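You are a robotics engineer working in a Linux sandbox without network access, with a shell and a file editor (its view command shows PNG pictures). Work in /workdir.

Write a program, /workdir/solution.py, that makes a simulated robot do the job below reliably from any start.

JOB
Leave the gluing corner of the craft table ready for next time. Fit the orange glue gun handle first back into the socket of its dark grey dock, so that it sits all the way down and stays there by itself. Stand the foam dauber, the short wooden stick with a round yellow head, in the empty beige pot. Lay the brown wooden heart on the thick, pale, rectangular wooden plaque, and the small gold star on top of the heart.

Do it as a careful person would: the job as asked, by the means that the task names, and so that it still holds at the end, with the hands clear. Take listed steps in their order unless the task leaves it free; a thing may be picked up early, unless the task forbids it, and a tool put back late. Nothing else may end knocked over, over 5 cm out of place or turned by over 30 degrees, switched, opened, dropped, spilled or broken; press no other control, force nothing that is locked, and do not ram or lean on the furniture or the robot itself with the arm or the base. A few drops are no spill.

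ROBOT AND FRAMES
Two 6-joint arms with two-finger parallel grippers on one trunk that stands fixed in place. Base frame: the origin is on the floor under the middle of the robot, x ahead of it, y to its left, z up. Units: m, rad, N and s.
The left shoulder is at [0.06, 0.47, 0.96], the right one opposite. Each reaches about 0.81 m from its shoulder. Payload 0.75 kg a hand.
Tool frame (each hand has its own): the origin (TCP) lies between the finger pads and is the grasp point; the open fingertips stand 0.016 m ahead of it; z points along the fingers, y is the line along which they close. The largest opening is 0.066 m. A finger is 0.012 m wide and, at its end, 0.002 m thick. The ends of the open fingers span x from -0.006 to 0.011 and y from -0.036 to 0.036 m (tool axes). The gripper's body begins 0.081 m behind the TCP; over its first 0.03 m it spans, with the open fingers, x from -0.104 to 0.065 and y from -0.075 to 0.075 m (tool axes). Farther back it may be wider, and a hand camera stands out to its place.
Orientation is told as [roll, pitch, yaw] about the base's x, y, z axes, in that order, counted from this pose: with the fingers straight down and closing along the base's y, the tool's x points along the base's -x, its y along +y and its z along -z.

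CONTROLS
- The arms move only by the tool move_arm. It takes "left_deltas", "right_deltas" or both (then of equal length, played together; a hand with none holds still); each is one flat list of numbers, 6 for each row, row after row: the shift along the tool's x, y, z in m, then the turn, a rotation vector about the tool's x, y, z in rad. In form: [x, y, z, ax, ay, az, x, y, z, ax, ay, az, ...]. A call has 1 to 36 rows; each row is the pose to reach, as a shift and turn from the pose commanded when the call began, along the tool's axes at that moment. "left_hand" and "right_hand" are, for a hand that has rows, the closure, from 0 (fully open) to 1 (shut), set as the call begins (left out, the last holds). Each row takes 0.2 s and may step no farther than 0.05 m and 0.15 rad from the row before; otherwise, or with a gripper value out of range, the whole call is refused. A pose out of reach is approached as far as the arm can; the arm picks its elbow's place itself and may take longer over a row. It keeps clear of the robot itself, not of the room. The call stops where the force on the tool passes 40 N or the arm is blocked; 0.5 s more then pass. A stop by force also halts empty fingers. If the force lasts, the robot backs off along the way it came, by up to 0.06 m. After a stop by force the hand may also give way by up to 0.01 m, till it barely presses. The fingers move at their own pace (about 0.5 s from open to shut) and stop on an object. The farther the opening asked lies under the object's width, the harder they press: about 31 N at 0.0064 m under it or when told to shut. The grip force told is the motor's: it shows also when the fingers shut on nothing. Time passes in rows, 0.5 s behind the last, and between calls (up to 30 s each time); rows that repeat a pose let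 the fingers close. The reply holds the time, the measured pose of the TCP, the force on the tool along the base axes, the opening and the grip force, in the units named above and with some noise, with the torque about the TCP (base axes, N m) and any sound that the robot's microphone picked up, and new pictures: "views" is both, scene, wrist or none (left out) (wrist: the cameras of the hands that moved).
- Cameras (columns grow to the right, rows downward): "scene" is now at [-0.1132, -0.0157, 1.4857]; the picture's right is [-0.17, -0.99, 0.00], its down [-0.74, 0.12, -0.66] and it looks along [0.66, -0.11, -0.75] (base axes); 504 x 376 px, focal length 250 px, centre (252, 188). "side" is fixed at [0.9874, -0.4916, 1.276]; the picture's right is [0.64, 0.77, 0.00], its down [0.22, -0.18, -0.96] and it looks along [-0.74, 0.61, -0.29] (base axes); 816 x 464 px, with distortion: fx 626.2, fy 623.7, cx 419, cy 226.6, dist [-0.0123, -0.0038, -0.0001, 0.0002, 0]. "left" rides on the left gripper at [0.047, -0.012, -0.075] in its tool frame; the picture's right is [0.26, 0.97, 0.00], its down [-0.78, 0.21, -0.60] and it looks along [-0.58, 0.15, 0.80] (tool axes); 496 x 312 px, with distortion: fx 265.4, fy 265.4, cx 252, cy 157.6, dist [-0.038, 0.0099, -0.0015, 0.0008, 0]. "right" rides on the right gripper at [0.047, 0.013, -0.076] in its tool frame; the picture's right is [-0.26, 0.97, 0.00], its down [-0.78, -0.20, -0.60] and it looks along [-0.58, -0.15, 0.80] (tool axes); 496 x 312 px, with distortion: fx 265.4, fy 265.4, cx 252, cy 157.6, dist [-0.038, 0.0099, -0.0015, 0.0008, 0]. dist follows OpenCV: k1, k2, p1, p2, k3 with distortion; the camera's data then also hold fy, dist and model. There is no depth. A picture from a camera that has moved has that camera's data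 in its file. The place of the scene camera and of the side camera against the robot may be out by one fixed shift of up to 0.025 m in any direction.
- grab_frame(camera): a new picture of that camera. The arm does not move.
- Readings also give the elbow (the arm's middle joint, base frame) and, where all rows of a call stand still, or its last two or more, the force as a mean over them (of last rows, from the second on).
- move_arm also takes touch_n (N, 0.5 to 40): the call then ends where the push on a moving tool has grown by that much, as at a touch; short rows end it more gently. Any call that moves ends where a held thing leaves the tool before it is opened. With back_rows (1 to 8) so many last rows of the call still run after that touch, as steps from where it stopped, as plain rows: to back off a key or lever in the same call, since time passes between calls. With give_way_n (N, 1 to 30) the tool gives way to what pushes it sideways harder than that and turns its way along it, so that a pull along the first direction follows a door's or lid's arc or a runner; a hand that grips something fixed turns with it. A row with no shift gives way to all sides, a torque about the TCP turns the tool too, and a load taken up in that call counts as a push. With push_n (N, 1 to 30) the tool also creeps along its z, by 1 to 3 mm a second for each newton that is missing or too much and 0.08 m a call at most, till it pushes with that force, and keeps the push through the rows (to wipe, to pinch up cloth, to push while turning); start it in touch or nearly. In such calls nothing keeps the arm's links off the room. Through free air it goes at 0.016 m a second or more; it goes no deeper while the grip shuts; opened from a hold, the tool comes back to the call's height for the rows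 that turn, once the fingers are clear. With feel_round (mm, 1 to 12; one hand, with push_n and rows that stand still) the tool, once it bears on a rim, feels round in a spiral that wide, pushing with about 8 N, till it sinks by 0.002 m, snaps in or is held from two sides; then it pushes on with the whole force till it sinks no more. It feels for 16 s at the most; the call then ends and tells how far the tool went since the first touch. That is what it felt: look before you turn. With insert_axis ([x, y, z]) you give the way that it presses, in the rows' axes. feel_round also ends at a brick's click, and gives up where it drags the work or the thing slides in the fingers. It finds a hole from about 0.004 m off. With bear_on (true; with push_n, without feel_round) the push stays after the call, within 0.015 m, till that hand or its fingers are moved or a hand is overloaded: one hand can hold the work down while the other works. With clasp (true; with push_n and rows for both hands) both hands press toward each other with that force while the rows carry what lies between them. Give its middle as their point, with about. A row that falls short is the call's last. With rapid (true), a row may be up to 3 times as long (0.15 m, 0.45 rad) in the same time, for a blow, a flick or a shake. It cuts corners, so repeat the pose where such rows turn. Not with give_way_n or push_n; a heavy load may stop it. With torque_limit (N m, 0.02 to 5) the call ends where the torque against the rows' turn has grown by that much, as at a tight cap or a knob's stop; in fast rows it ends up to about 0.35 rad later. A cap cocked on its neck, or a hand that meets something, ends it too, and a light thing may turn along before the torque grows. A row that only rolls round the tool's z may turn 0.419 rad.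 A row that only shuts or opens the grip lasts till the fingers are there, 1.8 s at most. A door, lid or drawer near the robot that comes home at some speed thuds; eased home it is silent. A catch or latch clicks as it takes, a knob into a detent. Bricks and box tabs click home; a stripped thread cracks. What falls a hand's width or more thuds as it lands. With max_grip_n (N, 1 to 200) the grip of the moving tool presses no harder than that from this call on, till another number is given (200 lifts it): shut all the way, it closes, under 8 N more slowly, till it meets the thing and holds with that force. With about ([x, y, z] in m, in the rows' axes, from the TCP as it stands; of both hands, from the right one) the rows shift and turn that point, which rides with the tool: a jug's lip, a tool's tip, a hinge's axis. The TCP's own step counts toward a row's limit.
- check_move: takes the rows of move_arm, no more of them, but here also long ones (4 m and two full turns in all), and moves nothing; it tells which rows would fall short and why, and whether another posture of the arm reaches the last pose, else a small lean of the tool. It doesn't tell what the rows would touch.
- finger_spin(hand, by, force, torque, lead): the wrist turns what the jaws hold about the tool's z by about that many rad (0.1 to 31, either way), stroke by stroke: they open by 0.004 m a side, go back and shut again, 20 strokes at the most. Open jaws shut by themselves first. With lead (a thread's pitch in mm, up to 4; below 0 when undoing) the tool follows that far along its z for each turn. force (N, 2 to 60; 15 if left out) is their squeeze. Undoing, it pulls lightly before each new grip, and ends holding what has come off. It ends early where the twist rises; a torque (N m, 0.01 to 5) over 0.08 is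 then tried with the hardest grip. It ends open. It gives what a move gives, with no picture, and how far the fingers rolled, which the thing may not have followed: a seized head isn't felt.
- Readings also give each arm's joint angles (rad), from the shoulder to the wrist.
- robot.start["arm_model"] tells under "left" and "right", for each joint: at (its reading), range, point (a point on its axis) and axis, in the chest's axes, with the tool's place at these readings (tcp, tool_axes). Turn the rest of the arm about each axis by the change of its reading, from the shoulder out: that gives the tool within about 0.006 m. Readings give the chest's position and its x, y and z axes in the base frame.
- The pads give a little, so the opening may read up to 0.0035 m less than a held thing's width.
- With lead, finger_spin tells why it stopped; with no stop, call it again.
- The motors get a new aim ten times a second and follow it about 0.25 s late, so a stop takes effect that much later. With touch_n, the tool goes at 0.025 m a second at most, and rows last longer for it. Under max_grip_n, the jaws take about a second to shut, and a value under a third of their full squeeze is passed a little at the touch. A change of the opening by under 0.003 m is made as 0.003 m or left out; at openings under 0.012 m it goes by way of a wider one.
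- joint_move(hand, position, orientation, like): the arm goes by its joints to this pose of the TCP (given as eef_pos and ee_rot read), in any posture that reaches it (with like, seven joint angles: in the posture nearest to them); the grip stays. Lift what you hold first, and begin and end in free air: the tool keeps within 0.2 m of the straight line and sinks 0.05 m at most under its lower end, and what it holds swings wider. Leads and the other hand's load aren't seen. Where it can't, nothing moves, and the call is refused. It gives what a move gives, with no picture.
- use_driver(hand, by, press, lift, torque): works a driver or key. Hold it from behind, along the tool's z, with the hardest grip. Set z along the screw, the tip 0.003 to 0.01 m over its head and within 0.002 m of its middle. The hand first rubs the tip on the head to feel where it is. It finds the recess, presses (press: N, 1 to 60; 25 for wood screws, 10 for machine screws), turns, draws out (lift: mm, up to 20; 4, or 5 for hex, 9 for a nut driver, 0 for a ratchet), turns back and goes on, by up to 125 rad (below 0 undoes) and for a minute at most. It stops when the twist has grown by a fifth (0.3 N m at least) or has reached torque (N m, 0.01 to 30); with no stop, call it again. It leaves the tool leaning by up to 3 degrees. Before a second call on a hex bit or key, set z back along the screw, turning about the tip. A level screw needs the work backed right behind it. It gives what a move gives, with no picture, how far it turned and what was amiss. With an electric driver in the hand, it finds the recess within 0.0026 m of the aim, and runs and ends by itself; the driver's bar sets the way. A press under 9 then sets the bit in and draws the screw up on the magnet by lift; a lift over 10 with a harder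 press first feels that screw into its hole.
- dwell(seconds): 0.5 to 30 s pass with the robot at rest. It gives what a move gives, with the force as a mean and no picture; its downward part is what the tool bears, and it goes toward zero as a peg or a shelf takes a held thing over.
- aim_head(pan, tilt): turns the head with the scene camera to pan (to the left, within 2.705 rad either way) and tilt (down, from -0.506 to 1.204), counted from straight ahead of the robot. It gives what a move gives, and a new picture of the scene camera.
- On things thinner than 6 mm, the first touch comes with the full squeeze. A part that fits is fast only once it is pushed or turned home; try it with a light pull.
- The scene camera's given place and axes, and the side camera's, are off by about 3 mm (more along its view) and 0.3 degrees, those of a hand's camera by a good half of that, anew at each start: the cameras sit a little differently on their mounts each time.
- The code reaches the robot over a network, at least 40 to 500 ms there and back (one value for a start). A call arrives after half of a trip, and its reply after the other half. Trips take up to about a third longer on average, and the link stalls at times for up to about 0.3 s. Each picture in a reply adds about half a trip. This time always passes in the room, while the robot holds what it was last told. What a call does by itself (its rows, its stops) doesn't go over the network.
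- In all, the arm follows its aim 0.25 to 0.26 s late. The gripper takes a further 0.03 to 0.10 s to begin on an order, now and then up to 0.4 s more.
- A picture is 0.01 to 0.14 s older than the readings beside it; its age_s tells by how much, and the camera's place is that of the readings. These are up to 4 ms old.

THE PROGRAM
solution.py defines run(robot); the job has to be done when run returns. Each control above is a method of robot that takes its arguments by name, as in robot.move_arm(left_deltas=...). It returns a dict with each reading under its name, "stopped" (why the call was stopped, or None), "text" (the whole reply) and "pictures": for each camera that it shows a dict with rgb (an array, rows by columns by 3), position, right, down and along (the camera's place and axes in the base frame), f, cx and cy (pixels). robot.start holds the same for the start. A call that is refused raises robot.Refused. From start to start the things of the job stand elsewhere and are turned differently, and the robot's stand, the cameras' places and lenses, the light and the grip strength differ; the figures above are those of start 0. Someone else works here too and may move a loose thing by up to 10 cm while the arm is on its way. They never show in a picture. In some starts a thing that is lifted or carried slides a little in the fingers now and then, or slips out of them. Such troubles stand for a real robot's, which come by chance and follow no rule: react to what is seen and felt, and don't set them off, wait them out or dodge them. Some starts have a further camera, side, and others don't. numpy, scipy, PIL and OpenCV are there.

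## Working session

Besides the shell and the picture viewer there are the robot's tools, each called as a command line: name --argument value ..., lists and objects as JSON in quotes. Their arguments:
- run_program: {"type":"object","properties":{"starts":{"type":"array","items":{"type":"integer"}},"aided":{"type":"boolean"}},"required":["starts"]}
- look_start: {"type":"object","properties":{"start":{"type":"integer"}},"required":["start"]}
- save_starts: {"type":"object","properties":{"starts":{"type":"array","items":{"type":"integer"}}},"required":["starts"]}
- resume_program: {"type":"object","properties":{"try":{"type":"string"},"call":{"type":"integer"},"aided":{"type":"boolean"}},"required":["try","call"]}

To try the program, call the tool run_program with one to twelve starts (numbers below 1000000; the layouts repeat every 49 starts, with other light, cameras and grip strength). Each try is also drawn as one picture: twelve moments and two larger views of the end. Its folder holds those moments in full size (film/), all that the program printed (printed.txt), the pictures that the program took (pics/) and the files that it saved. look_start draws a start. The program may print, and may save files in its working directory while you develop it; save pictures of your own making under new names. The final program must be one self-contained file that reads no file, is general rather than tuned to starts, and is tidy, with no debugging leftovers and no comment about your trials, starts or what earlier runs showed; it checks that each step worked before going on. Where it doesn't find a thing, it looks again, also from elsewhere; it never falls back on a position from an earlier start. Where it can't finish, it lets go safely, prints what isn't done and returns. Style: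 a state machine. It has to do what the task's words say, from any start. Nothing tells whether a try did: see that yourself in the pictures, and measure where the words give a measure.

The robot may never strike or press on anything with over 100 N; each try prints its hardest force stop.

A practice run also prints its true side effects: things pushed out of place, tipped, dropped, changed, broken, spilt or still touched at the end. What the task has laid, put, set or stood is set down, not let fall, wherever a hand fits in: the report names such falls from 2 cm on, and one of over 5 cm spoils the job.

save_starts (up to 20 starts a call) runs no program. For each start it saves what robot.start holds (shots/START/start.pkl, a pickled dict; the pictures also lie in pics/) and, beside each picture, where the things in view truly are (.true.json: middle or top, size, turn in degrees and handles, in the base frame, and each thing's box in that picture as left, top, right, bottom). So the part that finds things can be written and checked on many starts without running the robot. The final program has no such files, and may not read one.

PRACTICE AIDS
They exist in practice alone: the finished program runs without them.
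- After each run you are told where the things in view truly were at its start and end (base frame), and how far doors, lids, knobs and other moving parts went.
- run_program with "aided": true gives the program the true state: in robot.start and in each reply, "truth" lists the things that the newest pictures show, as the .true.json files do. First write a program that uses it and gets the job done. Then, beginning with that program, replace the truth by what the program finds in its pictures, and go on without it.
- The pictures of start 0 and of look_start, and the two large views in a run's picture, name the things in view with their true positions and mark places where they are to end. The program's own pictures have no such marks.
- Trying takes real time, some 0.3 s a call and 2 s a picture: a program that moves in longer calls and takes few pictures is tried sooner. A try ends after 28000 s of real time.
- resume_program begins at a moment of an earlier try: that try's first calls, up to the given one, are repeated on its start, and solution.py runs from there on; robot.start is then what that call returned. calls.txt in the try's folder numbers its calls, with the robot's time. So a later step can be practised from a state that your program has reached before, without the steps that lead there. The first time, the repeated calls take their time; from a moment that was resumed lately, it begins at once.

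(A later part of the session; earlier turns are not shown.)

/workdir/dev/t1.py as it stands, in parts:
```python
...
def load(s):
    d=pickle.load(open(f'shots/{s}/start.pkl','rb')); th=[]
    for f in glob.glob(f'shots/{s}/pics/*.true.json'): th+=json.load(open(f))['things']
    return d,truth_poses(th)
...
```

```bash
cd /workdir; cat dev/vis0.py; cat dev/t1.py; cat dev/fit0.py
```

```text
import numpy as np, cv2, math
from scipy.spatial.transform import Rotation as Rot
X,Y,Z=np.eye(3)
def rv(v): return Rot.from_rotvec(v).as_matrix()
def lg(R): return Rot.from_matrix(R).as_rotvec()
def rz(a): return rv([0,0,a])
def unit(v): return v/np.maximum(np.linalg.norm(v,axis=-1,keepdims=True),1e-12)
def pose(R=np.eye(3),p=(0,0,0)):
    T=np.eye(4);T[:3,:3]=R;T[:3,3]=p;return T
def app(T,P): return np.asarray(P)@T[:3,:3].T+T[:3,3]
inv=np.linalg.inv
def nudged(T,d): return pose(rv(d[3:])@T[:3,:3],T[:3,3]+d[:3])
class Shape:
    def __init__(s): s.rows=[]; s.solids=[]
    def edge(s,p,t,n1,n2,r=0.,crease=0,tag=0): s.rows.append(np.r_[p,unit(np.array(t,float)),n1,n2,r,crease,tag])
    def line(s,a,b,n1,n2,r=0.,crease=0,n=6,tag=0):
        a,b=np.array(a,float),np.array(b,float)
        for u in (np.arange(n)+.5)/n: s.edge(a+(b-a)*u,b-a,n1,n2,r,crease,tag)
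    def solid(s,N,D): s.solids.append((np.array(N,float),np.array(D,float)))
    def box(s,lo,hi,r=0.,crease=0,n=(6,6,4),tag=0,solid=True,bottom=True):
        lo,hi=np.array(lo,float),np.array(hi,float);E=np.eye(3)
        if solid: s.solid(np.r_[E,-E],np.r_[hi,-lo]-0.3*r)
        c,h=(lo+hi)/2,(hi-lo)/2-r
        for k in range(3):
            i,j=(k+1)%3,(k+2)%3
            for a in(-1,1):
                for b in(-1,1):
                    m=c+a*h[i]*E[i]+b*h[j]*E[j]
                    if not bottom and k<2 and m[2]<c[2]: continue
                    s.line(m-h[k]*E[k],m+h[k]*E[k],a*E[i],b*E[j],r,crease,n[k],tag)
    def ring(s,c,ax,R,face,r=0.,crease=0,n=24,a0=0,a1=2*math.pi,inner=False,tag=0):
        u=X if abs(ax[2])>.9 else Z; v=np.cross(ax,u)
        for a in a0+(a1-a0)*(np.arange(n)+.5)/n:
            o=u*math.cos(a)+v*math.sin(a)
            s.edge(c+(R-r)*o-r*face*ax,np.cross(ax,o),face*ax,-o if inner else o,r,crease,tag)
    def rod(s,a,b,R,r=0.,crease=0,n=8,m=24,ends=(1,1),side=True,solid=True,tag=0):
        a,b=np.array(a,float),np.array(b,float);ax=unit(b-a)
        u=X if abs(ax[2])>.9 else Z; v=np.cross(ax,u)
        if solid:
            O=np.array([u*math.cos(t)+v*math.sin(t) for t in np.arange(12)*math.pi/6])
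            s.solid(np.r_[O,[ax,-ax]],np.r_[O@a+R*.95,ax@b-.3*r,-ax@a-.3*r])
        if side:
            for sg in(-1,1): s.line(a,b,sg*ax,0*ax,R,2,n,tag)
        if ends[0]: s.ring(a,ax,R,-1,r,crease,m,tag=tag)
        if ends[1]: s.ring(b,ax,R,1,r,crease,m,tag=tag)
    def outline(s,V,z0,z1,n=4,crease=1,tag=0,r=0.):
        for a,b in zip(V,np.roll(V,-1,0)): s.wall(a,b,z0,z1,n,crease,tag,r)
    def wall(s,a,b,z0,z1,n,crease=1,tag=0,r=0.):
        t=unit(np.array(b)-a);o=np.array([t[1],-t[0],0])
        s.line(np.r_[a,z1-r]-r*o,np.r_[b,z1-r]-r*o,Z,o,r,crease,n,tag)
        if z0 is not None: s.line(np.r_[a,z0+r]-r*o,np.r_[b,z0+r]-r*o,-Z,o,r,0,n,tag+1)
    def done(s):
        A=np.array(s.rows); s.p,s.t,s.n1,s.n2=A[:,0:3],A[:,3:6],A[:,6:9],A[:,9:12]; s.r,s.kind,s.tag=A[:,12],A[:,13],A[:,14]; return s
    def contour(s,eye):
        v=unit(eye-s.p); a=(s.n1*v).sum(1); b=(s.n2*v).sum(1)
        m=unit(np.cross(s.t,v)); tube=s.kind==2
        sg=np.where(tube,(s.n1*s.t).sum(1),np.sign((m*(s.n1+s.n2)).sum(1)))
        m=m*sg[:,None]
        sil=(a*b<0)|tube; cre=(a>0)&(b>0)&(s.kind==1)
        P=s.p+s.r[:,None]*np.where(cre[:,None],unit(s.n1+s.n2),m)
        return P,m,sil,cre
    def hides(s,eye,P,gap=0.002):
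        D=eye-P; L=np.linalg.norm(D,axis=1); D=D/L[:,None]; out=np.zeros(len(P),bool)
        for N,d in s.solids:
            den=D@N.T; num=d-0.0004-P@N.T
            t=num/np.where(abs(den)<1e-9,1e-9,den)
            t0=np.where(den<=-1e-9,t,gap).max(1); t1=np.where(den>-1e-9,t,L[:,None]).min(1)
            out|=np.maximum(t0,gap)<np.minimum(t1,L)
        return out
def rect(x0,x1,y0,y1): return np.array([[x0,y0],[x1,y0],[x1,y1],[x0,y1]])
G=dict(fl=.052,fw=.032,fh=.028,fr=.003,fx=0.,hl0=-.019,hl1=.019,hw=.028,hr=.007,b0=-.04,b1=.07,bz=.117,br=.019,brr=.003,
 d0=-.06,d1=.14,dw=.12,dh=.014,dr=.003,sl=.066,sw=.046,sh=.042,sr=.003,il=.058,iw=.038,p0=.065,p1=.125,pw=.06,pz=.015,
 hR=.018,hH=.02,sR=.007,dH=.1,pR=.028,pI=.025,pH=.08,pB=.026,ha=.045,hh=.01,hy=0.,ql=.11,qw=.085,qh=.014,qr=.001,so=.016,si=.007,st=.004)
def models(g):
    g=type('G',(),g); M={}
    s=M['gun']=Shape()
    s.box([g.fx-g.fl/2,-g.fw/2,0],[g.fx+g.fl/2,g.fw/2,g.fh],g.fr,n=(8,6,4),tag=0)
    s.box([g.hl0,-g.hw/2,g.fh-.002],[g.hl1,g.hw/2,g.bz],g.hr,n=(0,0,12),tag=1)
    s.rod([g.b0,0,g.bz],[g.b1,0,g.bz],g.br,g.brr,n=16,tag=2)
    s.box([.027,-.006,.06],[.036,.006,.1],n=(0,0,0))
    s.rod([.07,0,g.bz-.003],[.09,0,g.bz-.005],.01,side=False,ends=(0,0))
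    s.rod([-.085,0,g.bz],[-.04,0,g.bz],.005,side=False,ends=(0,0))
    s=M['dock']=Shape()
    s.box([g.d0,-g.dw/2,0],[g.d1,g.dw/2,g.dh],g.dr,n=(20,12,0),tag=0)
    s.box([-g.sl/2,-g.sw/2,g.dh-.01],[g.sl/2,g.sw/2,g.sh],g.sr,n=(8,6,4),tag=1,bottom=False)
    s.outline(rect(-g.il/2,g.il/2,-g.iw/2,g.iw/2)[::-1],None,g.sh,7,tag=2)
    V=rect(g.p0,g.p1,-g.pw/2,g.pw/2); s.outline(V,None,g.pz,8,tag=3)
    s=M['dauber']=Shape()
    s.rod([0,0,0],[0,0,g.hH],g.hR,.002,n=3,tag=0)
    s.rod([0,0,g.hH],[0,0,g.dH],g.sR,.001,n=12,m=10,ends=(0,1),tag=1)
    s=M['pot']=Shape()
    s.rod([0,0,0],[0,0,g.pH],g.pR,.001,n=10,ends=(0,0),tag=0); s.ring(0*Z,Z,g.pB,-1,.001,tag=2); s.ring(g.pH*Z,Z,g.pR,1,.001,tag=0)
    s.ring(g.pH*Z,Z,g.pI,1,crease=1,inner=True,tag=1,n=32)
    s=M['heart']=Shape()
    a=g.ha; q=a/math.sqrt(2); o=np.array([0,g.hy-(1.5*q+a/2)/2])
    arc=np.radians(np.linspace(-45,135,15)); A=np.c_[q/2+a/2*np.cos(arc),1.5*q+a/2*np.sin(arc)]
    side=np.linspace([0,0],A[0],9)[:-1]; half=np.r_[side,A]
    V=np.r_[half,half[-2:0:-1]*[-1,1]]+o; s.outline(V,0,g.hh,1)
    for sg in(-1,1):
        c=np.r_[o+[sg*q/2,1.5*q],0]; s.rod(c,c+g.hh*Z,a/2,side=False,ends=(0,0))
    N=np.array([[1,1,0],[1,-1,0],[-1,1,0],[-1,-1,0]])/math.sqrt(2); s.solid(np.r_[N,[Z,-Z]],np.r_[N@np.r_[o+[0,q],0]+a/2,g.hh,0])
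    s=M['plaque']=Shape(); s.box([-g.ql/2,-g.qw/2,0],[g.ql/2,g.qw/2,g.qh],g.qr,crease=1,n=(14,11,0))
    s=M['star']=Shape()
    t=np.arange(10)*math.pi/5+math.pi/2; V=np.c_[np.cos(t),np.sin(t)]*np.tile([g.so,g.si],5)[:,None]
    s.outline(V,0,g.st,3)
    for k in range(0,10,2):
        W=np.array([V[k-1],V[k],V[k+1],-V[k]*.3]); e=unit(np.roll(W,-1,0)-W); N=np.c_[e[:,1],-e[:,0],np.zeros(4)]
        s.solid(np.r_[N,[Z,-Z]],np.r_[(N[:,:2]*W).sum(1),g.st,0])
    return {k:v.done() for k,v in M.items()}
class View:
    def __init__(s,p):
        s.rgb=p['rgb']; s.h,s.w=s.rgb.shape[:2]
        U,_,Vt=np.linalg.svd(np.array([p['right'],p['down'],p['along']]).T)
        s.T=pose(U@Vt,p['position']); s.f=np.array([p['f'],p.get('fy',p['f'])]); s.c=np.array([p['cx'],p['cy']])-.5; s.k=p.get('dist',np.zeros(5))
        s.img=cv2.GaussianBlur(np.sqrt(s.rgb.astype(np.float32)/255),(0,0),.7)
    def proj(s,P,T=None):
        T=s.T if T is None else T
        Q=(P-T[:3,3])@T[:3,:3]; z=np.maximum(Q[...,2],1e-3); x=np.clip(Q[...,0]/z,-3,3); y=np.clip(Q[...,1]/z,-3,3)
        r=np.minimum(x*x+y*y,2); k=s.k; d=1+r*(k[0]+r*k[1])
        u=np.stack([x*d+2*k[2]*x*y+k[3]*(r+2*x*x),y*d+k[2]*(r+2*y*y)+2*k[3]*x*y],-1)*s.f+s.c
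        return np.where(Q[...,2:]>.005,u,-999)
    def at(s,img,u):
        u=u.astype(np.float32); sh=u.shape[:-1]; u=u.reshape(sh[0],-1,2)
        o=cv2.remap(img,u,None,cv2.INTER_LINEAR,borderMode=cv2.BORDER_REPLICATE); return o.reshape(sh+img.shape[2:])
    def inside(s,u,m=3): return (u[...,0]>m)&(u[...,1]>m)&(u[...,0]<s.w-1-m)&(u[...,1]<s.h-1-m)
NAMES={'gun':'glue gun','dock':'glue dock','dauber':'foam dauber','pot':'stir stick pot','heart':'wooden heart','plaque':'pine plaque','star':'star charm'}
def truth_poses(things):
    T={t['name']:t for t in things}; o={}
    for k,n in NAMES.items():
        if n not in T: continue
        t=T[n]; c=np.array(t.get('centre',t.get('top'))); a=math.radians(t['yaw']); z=t['foot_top_z'][0] if k!='dock' else .86
        if k in('gun','dock'): a-=math.pi/2
        p=np.r_[c[:2],z]
        if k=='gun': p=p-rz(a)@[.0065,0,0]
        if k=='star': p=p-rz(a)@[0,.0015,0]
        o[k]=pose(rz(a),p)
    return o
def samples(v,T,M,W,name):
    Tw=W[name]; eye=T[:3,3]; s=M[name]
    P,m,sil,cre=s.contour(app(inv(Tw),eye)); idx=np.flatnonzero(sil|cre)
    Pw=app(Tw,P[idx]); ok=v.inside(v.proj(Pw,T))
    for k in W:
        I=inv(W[k]); ok&=~M[k].hides(app(I,eye),app(I,Pw))
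    if getattr(v,'mask',None) is not None: ok&=v.at(v.mask,v.proj(Pw,T))==0
    idx=idx[ok]; Pw=Pw[ok]
    return idx,Pw,m[idx]@Tw[:3,:3].T,sil[idx]
def draw(v,T,M,W,sc=3,box=None):
    im=cv2.resize(v.rgb[...,::-1],None,fx=sc,fy=sc,interpolation=cv2.INTER_CUBIC)
    for k in W:
        idx,P,m,sil=samples(v,T,M,W,k)
        for u,s in zip(v.proj(P,T),sil): cv2.circle(im,tuple(np.round((u+.5)*sc-.5).astype(int).tolist()),1,(0,255,0) if s else (255,255,0),-1)
    return im
import sys; sys.path.insert(0,'dev')
from vis0 import *
import pickle,json,glob
M=models(G)
def load(s):
    d=pickle.load(open(f'shots/{s}/start.pkl','rb')); th=[]
    for f in glob.glob(f'shots/{s}/pics/*.true.json'): th+=json.load(open(f))['things']
    return d,truth_poses(th)
if __name__=='__main__':
    ims=[]
    for s,c in [(0,'side'),(3,'side'),(0,'right'),(25,'left')]:
        d,W=load(s); v=View(d['pictures'][c]); im=draw(v,v.T,M,W,2)
        if c=='side':
            u=v.proj(np.array([W[k][:3,3] for k in W])).mean(0)*2; x=int(np.clip(u[0]-496,0,im.shape[1]-992)); im=im[-624:,x:x+992]
        ims.append(im)
    cv2.imwrite('pics/m4.png',np.vstack([np.hstack(ims[:2]),np.hstack(ims[2:])]))
import sys; sys.path.insert(0,'dev')
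from t1 import *
def resp(v):
    gx=cv2.Sobel(v.img,cv2.CV_32F,1,0,ksize=3)/8; gy=cv2.Sobel(v.img,cv2.CV_32F,0,1,ksize=3)/8
    a,b,c=(gx*gx).sum(2),(gx*gy).sum(2),(gy*gy).sum(2)
    R=[np.sqrt(np.maximum(a*math.cos(t)**2+2*b*math.cos(t)*math.sin(t)+c*math.sin(t)**2,0)) for t in np.arange(8)*math.pi/8]
    R=[np.maximum(R[k]-R[(k+4)%8],0) for k in range(8)]
    R=[r/(r+.03) for r in R]
    if getattr(v,'mask',None) is not None: R=[r*(v.mask==0) for r in R]
    return [cv2.copyMakeBorder(cv2.GaussianBlur(r.astype(np.float32),(0,0),1.2),60,60,60,60,0) for r in R]
def geom(v,T,P,m):
    u=v.proj(P,T); J=np.stack([(v.proj(P+1e-4*e,T)-u)/1e-4 for e in np.eye(3)],-1)
    return u,J
def obs(v,T,M,W,names=None):
    o=[]
    for k in names or W:
        idx,P,m,sil=samples(v,T,M,W,k)
        if len(idx)==0: continue
        u,J=geom(v,T,P,m); t=unit(np.einsum('nij,nj->ni',J,M[k].t[idx]@W[k][:3,:3].T)); n=np.c_[t[:,1],-t[:,0]]
        n*=np.where((np.einsum('nij,nj->ni',J,m)*n).sum(1)<0,-1,1)[:,None]
        o.append((k,idx,P,u,n,np.einsum('ni,nij->nj',n,J)))
    return o
def find(v,u,n,L):
    s=np.arange(-L-1,L+1.01,.5); t=np.c_[n[:,1],-n[:,0]]
    pr=sum(v.at(v.img,u[:,None]+s[None,:,None]*n[:,None]+j*t[:,None]) for j in(-1,0,1))/3
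    g=np.linalg.norm(pr[:,2:]-pr[:,:-2],axis=2); s=s[1:-1]
    pk=(g[:,1:-1]>=g[:,2:])&(g[:,1:-1]>=g[:,:-2]); sc=pk*g[:,1:-1]*np.exp(-.5*(s[1:-1]/(L*.7))**2)
    k=sc.argmax(1)+1; i=np.arange(len(u)); a,b,c=g[i,k-1],g[i,k],g[i,k+1]
    return s[k]+.25*(a-c)/np.minimum(a-2*b+c,-1e-6), np.where(sc.max(1)>0,b,0)
def coarse(v,T,M,W,S=36,rolls=(0,),piv=None):
    R=resp(v); best=(-1,)
    for r in rolls:
        T1=pose(T[:3,:3]@rz(r),T[:3,3]); A=np.zeros((2*S+1,2*S+1),np.float32)
        o=obs(v,T1,M,W)
        if not o: return T
        for k,idx,P,u,n,g in o:
            for (x,y),b in zip(np.round(u).astype(int)+60,np.round(np.arctan2(n[:,1],n[:,0])*8/math.pi).astype(int)%8): A+=R[b][y-S:y+S+1,x-S:x+S+1]
        A/=sum(len(x[1]) for x in o)
        j=np.unravel_index(A.argmax(),A.shape)
        if A.max()>best[0]: best=(A.max(),T1,np.array(j[::-1])-S,o)
    _,T1,sh,o=best; P=np.concatenate([x[2] for x in o]); tg=np.concatenate([x[3] for x in o])+sh
    for _ in range(3):
        u=v.proj(P,T1); J=np.stack([(v.proj(P,nudged(T1,1e-4*e))-u).ravel()/1e-4 for e in np.eye(6)],1)
        Pr=np.diag(1/np.array([.003]*3+[.05]*3)**2)*len(P)*4
        T1=nudged(T1,np.linalg.solve(J.T@J+Pr,J.T@(tg-u).ravel()))
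    return T1
def refine(v,T,M,W,Ls=(8,6,5,4,3,3,2,2),T0=None):
    T0=T if T0 is None else T0
    for L in Ls:
        o=obs(v,T,M,W)
        if not o: return T,None
        P,u,n,g=[np.concatenate([x[i] for x in o]) for i in(2,3,4,5)]
        e,st=find(v,u,n,L); J=-np.c_[g,np.cross(P-T[:3,3],g)]; d=np.zeros(6)
        Pr=np.diag(1/np.array([.02]*3+[.1]*3)**2); x=np.r_[T[:3,3]-T0[:3,3],lg(T[:3,:3]@T0[:3,:3].T)]
        for _ in range(5):
            w=(st>.012)*np.minimum(st/.05,1)/(1+((e-J@d)/(L/4))**2)**2
            H=J.T@(J*w[:,None])+Pr; d=np.linalg.solve(H,J.T@(w*e)-Pr@x)
        T=nudged(T,d)
    return T,(o,e-J@d,w,J,H)
def fmask(hand):
    ims=[]
    for s in range(40):
        r=load(s)[0]['pictures'][hand]['rgb']; ims.append(r.max(2)<60)
    m=(np.mean(ims,0)>.5).astype(np.uint8); return cv2.dilate(m,np.ones((15,15),np.uint8))
if __name__=='__main__':
    g=dict(G,so=.021,si=.009); D=[]
    M=models(g); FM={h:fmask(h) for h in('left','right')}; pickle.dump(FM,open('dev/fm.pkl','wb'))
    for s in range(40):
        d,W=load(s)
        for c in('side','left','right'):
            if c!='side' and abs(d[c+'_eef_pos'][1])>.4: continue
            v=View(d['pictures'][c]); v.mask=FM.get(c); T=coarse(v,v.T,M,W,rolls=np.radians([0] if c=='side' else[-6,-4,-2,0,2,4,6])); T,r=refine(v,T,M,W,T0=v.T)
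            if r and r[2].mean()>.3: D.append([s,c,v,W,T])
            else: print('bad',s,c,r and r[2].mean())
    keys=[k for k in g if k not in('dH','pH','hh','qh','st','sh','fx','qr','hr','fr','sr','dr','brr','pz')]
    for it in range(7):
        M=models(g); Ms=[models(dict(g,**{k:g[k]+1e-4})) for k in keys]; H=np.eye(len(keys))/.003**2; b=np.zeros(len(keys))
        for x in D:
            s,c,v,W,T=x; T,r=refine(v,T,M,W,(4,3,3) if it<4 else (2,2),v.T); x[4]=T; o,e,w,J,Hc=r; Js=[]
            for k,idx,P,u,n,gg in o:
                eye=app(inv(W[k]),T[:3,3]); Js.append(np.stack([((app(W[k],m[k].contour(eye)[0][idx])-P)*gg).sum(1)/1e-4 for m in Ms],1))
            Js=np.concatenate(Js); B=Js.T@(J*w[:,None]); H+=Js.T@(Js*w[:,None])-B@np.linalg.solve(Hc,B.T); b+=Js.T@(w*e)
        dd=np.linalg.solve(H,b)
        for k,x in zip(keys,dd): g[k]+=1.3*x
    print({k:round(g[k]*1000,1) for k in keys}); pickle.dump((g,[(s,c,T) for s,c,v,W,T in D]),open('dev/g.pkl','wb'))
```

```bash
cd /workdir; python -c "
import pickle,numpy as np
g,_=pickle.load(open('dev/g.pkl','rb'));print({k:round(v*1000,1) for k,v in g.items()})
L=pickle.load(open('runs/005_start1/log.pkl','rb'))
print(len(L)); print(L[0][2].keys()); print(L[3][0],L[3][2].keys()); print(L[3][2]['text'])
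for n,k,r in L:
    if r.get('pictures'):
        for c,p in r['pictures'].items(): print(n,c,{a:(b if a!='rgb' else b.shape) for a,b in p.items()})
        break
"; cat shots/0/pics/000_side.true.json | head -c 3000; cat dev/exp2.py; cat dev/fing2.py; cat dev/err1.py; cat dev/dry.py
```

```text
{'fl': np.float64(50.1), 'fw': np.float64(29.9), 'fh': np.float64(30.0), 'fr': 3.0, 'fx': 0.0, 'hl0': np.float64(-18.6), 'hl1': np.float64(16.8), 'hw': np.float64(25.6), 'hr': 7.0, 'b0': np.float64(-39.8), 'b1': np.float64(70.3), 'bz': np.float64(118.8), 'br': np.float64(18.8), 'brr': 3.0, 'd0': np.float64(-61.5), 'd1': np.float64(140.3), 'dw': np.float64(120.6), 'dh': np.float64(10.7), 'dr': 3.0, 'sl': np.float64(64.4), 'sw': np.float64(43.5), 'sh': 42.0, 'sr': 3.0, 'il': np.float64(59.7), 'iw': np.float64(37.8), 'p0': np.float64(67.0), 'p1': np.float64(130.2), 'pw': np.float64(60.1), 'pz': 15.0, 'hR': np.float64(17.7), 'hH': np.float64(21.4), 'sR': np.float64(7.6), 'dH': 100.0, 'pR': np.float64(27.4), 'pI': np.float64(24.3), 'pH': 80.0, 'pB': np.float64(25.9), 'ha': np.float64(43.9), 'hh': 10.0, 'hy': np.float64(1.0), 'ql': np.float64(109.2), 'qw': np.float64(84.4), 'qh': 14.0, 'qr': 1.0, 'so': np.float64(18.2), 'si': np.float64(9.0), 'st': 4.0}
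52
dict_keys(['stopped', 'text', 'time', 'left_eef_pos', 'left_ee_rot', 'left_contact_force', 'left_torque', 'left_grip_width', 'left_finger_force', 'left_joint angles', 'left_elbow', 'right_eef_pos', 'right_ee_rot', 'right_contact_force', 'right_torque', 'right_grip_width', 'right_finger_force', 'right_joint angles', 'right_elbow', 'chest position', 'chest axes', 'head pan, tilt', 'truth', 'pictures', 'arm_model'])
aim_head dict_keys(['stopped', 'text', 'time', 'left_eef_pos', 'left_ee_rot', 'left_contact_force', 'left_torque', 'left_grip_width', 'left_finger_force', 'left_joint angles', 'left_elbow', 'right_eef_pos', 'right_ee_rot', 'right_contact_force', 'right_torque', 'right_grip_width', 'right_finger_force', 'right_joint angles', 'right_elbow', 'chest position', 'chest axes', 'head pan, tilt', 'truth', 'pictures'])
time: 7.2
left_eef_pos: [0.3051, 0.4728, 1.1962]
left_ee_rot: [-0.012, 0.01, 0.003]
left_contact_force: [9.2, -0.1, 8.3]
left_torque: [0.05, -0.25, 0.1]
left_grip_width: 0.0659
left_finger_force: 0.0
left_joint angles: [-0.023, -0.271, 0.0, 1.389, 0.014, 2.033, -0.014]
left_elbow: [0.0369, 0.469, 1.2649]
right_eef_pos: [0.3022, -0.4688, 1.1931]
right_ee_rot: [-0.007, 0.019, 0.0]
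right_contact_force: [2.0, -0.8, -8.4]
right_torque: [0.1, -0.41, 0.08]
right_grip_width: 0.0659
right_finger_force: 0.1
right_joint angles: [0.01, -0.278, 0.0, 1.407, -0.007, 2.032, 0.007]
right_elbow: [0.0351, -0.4699, 1.2651]
chest position: [-0.0, -0.0, 0.9599]
chest axes: [[1.0, 0.0, 0.0], [0.0, 1.0, 0.0], [0.0, 0.0, 1.0]]
head pan, tilt: [0.0, 0.85]
start scene {'position': array([-0.1064,  0.0106,  1.4949]), 'right': array([ 0.1049, -0.9945,  0.    ]), 'down': array([-0.6783, -0.0715, -0.7313]), 'along': array([ 0.7273,  0.0767, -0.682 ]), 'f': 257.9, 'cx': 252.0, 'cy': 188.0, 'age_s': 0.035, 'rgb': (376, 504, 3)}
start right {'position': array([ 0.2127, -0.6393,  1.1971]), 'right': array([0.2571, 0.9663, 0.014 ]), 'down': array([ 0.7867, -0.2177,  0.5777]), 'along': array([ 0.5613, -0.1375, -0.8161]), 'f': 265.4, 'cx': 252.0, 'cy': 157.6, 'fy': 265.4, 'dist': array([-0.038 ,  0.0099, -0.0015,  0.0008,  0.    ]), 'model': 'radial', 'age_s': 0.029, 'rgb': (312, 496, 3)}
start left {'position': array([0.2133, 0.1144, 1.2024]), 'right': array([-0.255 ,  0.9669,  0.0107]), 'down': array([0.7783, 0.1987, 0.5956]), 'along': array([ 0.5737,  0.1602, -0.8032]), 'f': 265.4, 'cx': 252.0, 'cy': 157.6, 'fy': 265.4, 'dist': array([-0.038 ,  0.0099, -0.0015,  0.0008,  0.    ]), 'model': 'radial', 'age_s': 0.05, 'rgb': (312, 496, 3)}
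start side {'position': array([0.877 , 0.5153, 1.2229]), 'right': array([-0.716 ,  0.6981,  0.    ]), 'down': array([ 0.1983,  0.2034, -0.9588]), 'along': array([-0.6693, -0.6865, -0.2841]), 'f': 488.2, 'cx': 419.0, 'cy': 226.6, 'fy': 486.3, 'dist': array([-0.0123, -0.0038, -0.0001,  0.0002,  0.    ]), 'model': 'radial', 'age_s': 0.091, 'rgb': (464, 816, 3)}
{"time_s": 0.0, "things": [{"name": "glue gun", "centre": [0.57, -0.103, 0.928], "size": [0.038, 0.183, 0.137], "yaw": -180.0, "tilt": 0, "foot_top_z": [0.86, 0.997], "box": [378, 302, 516, 453]}, {"name": "glue dock", "top": [0.62, 0.05, 0.876], "size": [0.038, 0.058], "yaw": -90.0}, {"name": "foam dauber", "centre": [0.33, 0.082, 0.91], "size": [0.036, 0.036, 0.1], "yaw": 23.0, "tilt": 0, "foot_top_z": [0.86, 0.96], "box": [425, 252, 448, 320]}, {"name": "stir stick pot", "centre": [0.412, 0.111, 0.9], "size": [0.056, 0.055, 0.08], "yaw": 36.0, "tilt": 0, "foot_top_z": [0.86, 0.94], "box": [471, 270, 510, 312]}, {"name": "wooden heart", "centre": [0.395, -0.044, 0.865], "size": [0.077, 0.07, 0.01], "yaw": 73.0, "tilt": 0, "foot_top_z": [0.86, 0.87], "box": [365, 337, 412, 369]}, {"name": "pine plaque", "centre": [0.413, -0.203, 0.867], "size": [0.11, 0.085, 0.014], "yaw": 166.0, "tilt": 0, "foot_top_z": [0.86, 0.874], "box": [248, 367, 345, 440]}, {"name": "star charm", "centre": [0.478, -0.115, 0.862], "size": [0.029, 0.03, 0.004], "yaw": -43.0, "tilt": 0, "foot_top_z": [0.86, 0.864], "box": [376, 391, 408, 411]}, {"name": "gold foil seal", "centre": [0.36, 0.22, 0.874], "size": [0.052, 0.052, 0.001], "yaw": -180.0, "tilt": 0, "foot_top_z": [0.874, 0.875], "box": [509, 284, 531, 298]}, {"name": "gold foil seal", "centre": [0.42, 0.22, 0.874], "size": [0.052, 0.052, 0.001], "yaw": -180.0, "tilt": 0, "foot_top_z": [0.874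, 0.875], "box": [525, 295, 561, 309]}, {"name": "foil seal rack", "centre": [0.42, 0.22, 0.867], "size": [0.19, 0.03, 0.014], "yaw": -180.0, "tilt": 0, "foot_top_z": [0.86, 0.874], "box": [509, 293, 600, 334]}, {"name": "glue gun trigger", "centre": [0.57, -0.077, 0.938], "handles": [[0.57, -0.074, 0.93]], "moves": "turns", "axis": [-1.0, 0.0, 0.0], "pivot": [0.57, -0.08, 0.96], "now": -0.0, "shut_open": [0.0, 15.0], "box": [467, 347, 479, 382]}, {"name": "gold foil seal", "centre": [0.48, 0.22, 0.874], "size": [0.052, 0.052, 0.001], "yaw": -180.0, "tilt": 0, "foot_top_z": [0.874, 0.875], "box": [556, 308, 593, 323]}, {"name": "glue gun dock power switch", "centre": [0.56, 0.091, 0.879], "handles": [[0.56, 0.091, 0.88]], "moves": "slides", "axis": [0.0, -1.0, 0.0], "now": 0.0, "shut_open": [0.0, 0.012], "box": [556, 353, 570, 364]}, {"name": "glue gun dock", "centre": [0.58, 0.05, 0.881], "size": [0.12, 0.2, 0.042], "yaw": -90.0, "tilt": 0, "foot_top_z": [0.86, 0.902], "box": [473, 340, 658, 452]}, {"name": "seal embosser lever", "centre": [0.39, 0.465, 0.993], "handles": [[0.39, 0.447, 1.068]], "moves": "turns", "axis": [1.0, 0.0, 0.0], "pivot": [0.39, 0.498, 0.902], "now": -0.0, "shut_open": [0.0, 55.0], "box": [604, 148, 638, 253]}, {"name": "greeting card", "centre": [0.637, 0.185, 0.874], "size": [0.09, 0.12, 0.001], "yaw": -180.0, "tilt": 0, "foot_top_z": [0.874, 0.875], "box": [601, 337, 718, 395]}]}def run(robot):
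    x=X(robot); rng=np.random.default_rng(int(robot.start['left_eef_pos'][0]*1e4))
    T={t['name']:np.array(t.get('centre',t.get('top'))) for t in robot.start['truth']}
    try:
        D=np.radians
        for h in('left','right'): jgo(x,h,ikq(h,[.3,-.47*SG[h],1.2],tool(0,0)))
        x.call('aim_head',pan=0,tilt=.85)
        for h in('left','right'):
            s=SG[h]; n=0
            jgo(x,h,ikq(h,[.3,-.15*s,1.15],tool(D(50*s),0)),views='wrist')
            for _ in range(6000):
                if n>=14: break
                tg=T[rng.choice(['glue dock','glue gun','glue gun dock','stir stick pot','wooden heart'])].copy(); tg[2]=.88
                R=tool(D(s*rng.uniform(0,90)),D(rng.uniform(-10,50)),D(rng.uniform(-150,150)))
                al=R@[-.58,-.15*s,.8]; p=tg-al*rng.uniform(.18,.4)-R@[.047,.013*s,-.076]; q=ikq(h,p,R)
                if q is None or p[1]*s>.2 or p[1]*s<-.25: continue
                q0=np.array(x.last[h+'_joint angles'])[[0,1,3,4,5,6]]
                if abs(q-q0).max()>2.2: continue
                ok=True
                for u in np.linspace(0.15,1,10):
                    pp,RR=fkq(h,q0+(q-q0)*u); C=np.array([[a,b,-.081] for a in(-.104,.065) for b in(-.075,.075)]+[[0,.036,.016],[0,-.036,.016]])@RR.T+pp
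                    ok&=C[:,2].min()>1.02
                if ok: jgo(x,h,q,views='wrist'); n+=1
            jgo(x,h,ikq(h,[.35,-.1*s,1.06],tool(D(50*s),0)),views='wrist')
            p,R=x.cmd[h]
            if robot.start['right_eef_pos'][1]<-.5:
                for c in(.2,.4,.6,.8,1.,0.): x.goto(h,p,R,hold=3,views='wrist',**{h+'_hand':c})
            else:
                for d in([0,1,0],[0,-1,0],[1,0,0],[-1,0,0],[0,0,-1],[0,0,1]):
                    for k in range(4): p=p+np.array(d)*.002; x.goto(h,p,R,hold=0)
            jgo(x,h,ikq(h,[.3,-.15*s,1.15],tool(D(50*s),0))); jgo(x,h,ikq(h,[.3,-.47*s,1.2],tool(0,0)))
    finally: x.save()
import sys; sys.path.insert(0,'dev')
from fit0 import *
np.set_printoptions(precision=1,suppress=True,linewidth=200)
MO,D=pickle.load(open('/tmp/fd.pkl','rb')); NM=max(d[1] for d in D)+1
for d in D: d[3].lum=d[3].img.max(2)
def ray(h,u,z):
    v=D[0][3]; T=MO[h]; r=T[:3,:3]@np.r_[(np.array(u)/1.3-v.c)/v.f,1]; return T[:3,3]+r*(z-T[2,3])/r[2]
# x, y', z
V=np.array([[9.1,1.1,16],[0.5,.7,16],[9,3,15],[-8,0,-40],[10,25,-40],[22,0,-42]])/1000
V[3]=ray('left',(100,400),-.035); V[3,1]=-V[3,1]-.0529/2
V[4]=ray('left',(5,118),-.03); V[4,1]=-V[4,1]-.0529/2
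print(V*1000)
LN=[(0,1),(1,3),(2,4),(0,5)]
x=np.r_[V.ravel(),np.zeros(3*NM)]; x0=x.copy()
def pts(x,d,sg,a,b):
    V=x[:18].reshape(-1,3); u=np.linspace(.12,.88,12)[:,None] if (a,b)!=(0,1) else np.linspace(.25,.75,4)[:,None]
    P=V[a]+(V[b]-V[a])*u; P=np.c_[P[:,0],sg*(P[:,1]+d[2]/2),P[:,2]]
    return d[3].proj(P-x[18+3*d[1]:21+3*d[1]],MO[d[0]])
for it,L in enumerate((14,12,10,8,6,4,3,3,3,3)):
    sd=np.r_[[.01]*18,[.002]*3*NM]; sd[[2,5,8,11,14,17]]=[.002,.002,.0005,.0002,.0002,.0002]
    H=np.diag(1/sd**2); g=-H@(x-x0); st_={}
    for d in D:
        for sg in(-1,1):
            for a,b in LN:
                v=d[3]; u=pts(x,d,sg,a,b); t=unit(u[-1]-u[0]); n=np.tile([t[1],-t[0]],(len(u),1)); e,st=find(v,u,n,L)
                q=u+e[:,None]*n; l1,l2=v.at(v.lum,q+4*n),v.at(v.lum,q-4*n); ok=v.inside(u,8)&(np.minimum(l1,l2)<.45)&(np.maximum(l1,l2)>.65)
                if (a,b)==(0,5): ok&=(d[2]<.02)&(sg*(1 if d[0]=='left' else -1)<0)
                if not ok.any(): continue
                ix=list(range(18))+[18+3*d[1]+k for k in range(3)]
                J=np.stack([((pts(x+1e-5*(np.arange(len(x))==k),d,sg,a,b)-u)*n).sum(1)/1e-5 for k in ix],1); w=ok/(1+(e/(L/3))**2)**2*(6 if d[2]<.06 else 1)
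                H[np.ix_(ix,ix)]+=J.T@(J*w[:,None]); g[ix]+=J.T@(w*e); st_.setdefault((a,b),[]).extend(e[ok])
    x+=np.linalg.solve(H,g)
print(x[:18].reshape(-1,3)*1000); m=x[18:].reshape(-1,3)*1000; print(m[:4],m.mean(0),m.std(0)); print({k:(len(e),np.median(np.abs(e)).round(2)) for k,e in st_.items()})
ims=[]
for d in [D[k] for k in (0,2,3,4,5,9)]:
    im=cv2.resize((255*d[3].img[...,::-1]).astype(np.uint8),None,fx=1.3,fy=1.3)
    for sg in(-1,1):
        for a,b in LN:
            for u in pts(x,d,sg,a,b): cv2.circle(im,tuple(np.round(u*1.3).astype(int).tolist()),1,(0,255,0),-1)
    ims.append(im)
cv2.imwrite('pics/m5.png',np.vstack([np.hstack(ims[:3]),np.hstack(ims[3:])]))
import sys; sys.path.insert(0,'dev')
from base_exp import *
from vis0 import pose,inv,nudged
from scipy.optimize import least_squares
np.set_printoptions(precision=1,suppress=True,linewidth=200)
for run in sys.argv[1:]:
  O=pickle.load(open(run+'/err.pkl','rb'))
  for h in('left','right'):
    D=[o for o in O if o[1]==h and o[6]>.35]
    def res(x,raw=False,mode=0):
        out=[]
        for i,_,q,Tn,T,H,w,p,rpy,F,Tq in D:
            q=np.array(q)[[0,1,3,4,5,6]]; Hn=pose(*fkq(h,q)[::-1]); C=inv(Hn)@Tn
            if mode==0: Ht=pose(*fkq(h,q+x[:6])[::-1])@pose(rv(x[9:12]),x[6:9])
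            Tp=Ht@C; d=np.r_[T[:3,3]-Tp[:3,3],lg(T[:3,:3]@Tp[:3,:3].T)]
            if raw: out.append(np.r_[(T@inv(C))[:3,3]-Ht[:3,3],d[3:]]*([1000]*3+[57.3]*3)); continue
            S=inv(H)*2+np.diag([.0005]*3+[.002]*3)**2; out.append(np.linalg.solve(np.linalg.cholesky(S),d))
        return np.array(out) if raw else np.r_[np.ravel(out),x[:6]/.05,x[6:9]/.01,x[9:12]/.02]
    s=least_squares(res,np.zeros(12),loss='soft_l1'); r=res(s.x,True)
    print(run,h,len(D),'dq',np.degrees(s.x[:6]),'tool',s.x[6:9]*1000,np.degrees(s.x[9:]),'chi',np.sqrt(np.mean(s.fun**2)).round(2),'med res',np.round(np.median(abs(r),0),2).tolist())
import sys,pickle,json,glob,os,numpy as np
sys.path.insert(0,'/workdir'); import solution as S
class R:
    def __init__(s,n):
        s.start=pickle.load(open(f'shots/{n}/start.pkl','rb')); s.start['truth']=sum([json.load(open(f))['things'] for f in glob.glob(f'shots/{n}/pics/*.true.json')],[]); s.st=dict(s.start); s.n=0
    def aim_head(s,**k): return s.st
    def move_arm(s,**k):
        s.st=dict(s.st); s.n+=1
        for h in('left','right'):
            if h+'_deltas' in k:
                d=np.reshape(k[h+'_deltas'],(-1,6)); assert len(d)<=36; p,Rr=np.array(s.st[h+'_eef_pos']),S.rot_of(s.st[h+'_ee_rot']); p=p+Rr@d[-1,:3]; Rr=Rr@S.rv(d[-1,3:])
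                s.st[h+'_eef_pos']=p; s.st[h+'_ee_rot']=S.rpy_of(Rr); s.st[h+'_joint angles']=np.insert(S.ikq(h,p,Rr),2,0)
        return s.st
for n in(1,9):
    r=R(n); os.chdir('/tmp'); S.run(r); os.chdir('/workdir'); print(n,r.n,file=sys.stderr)
```

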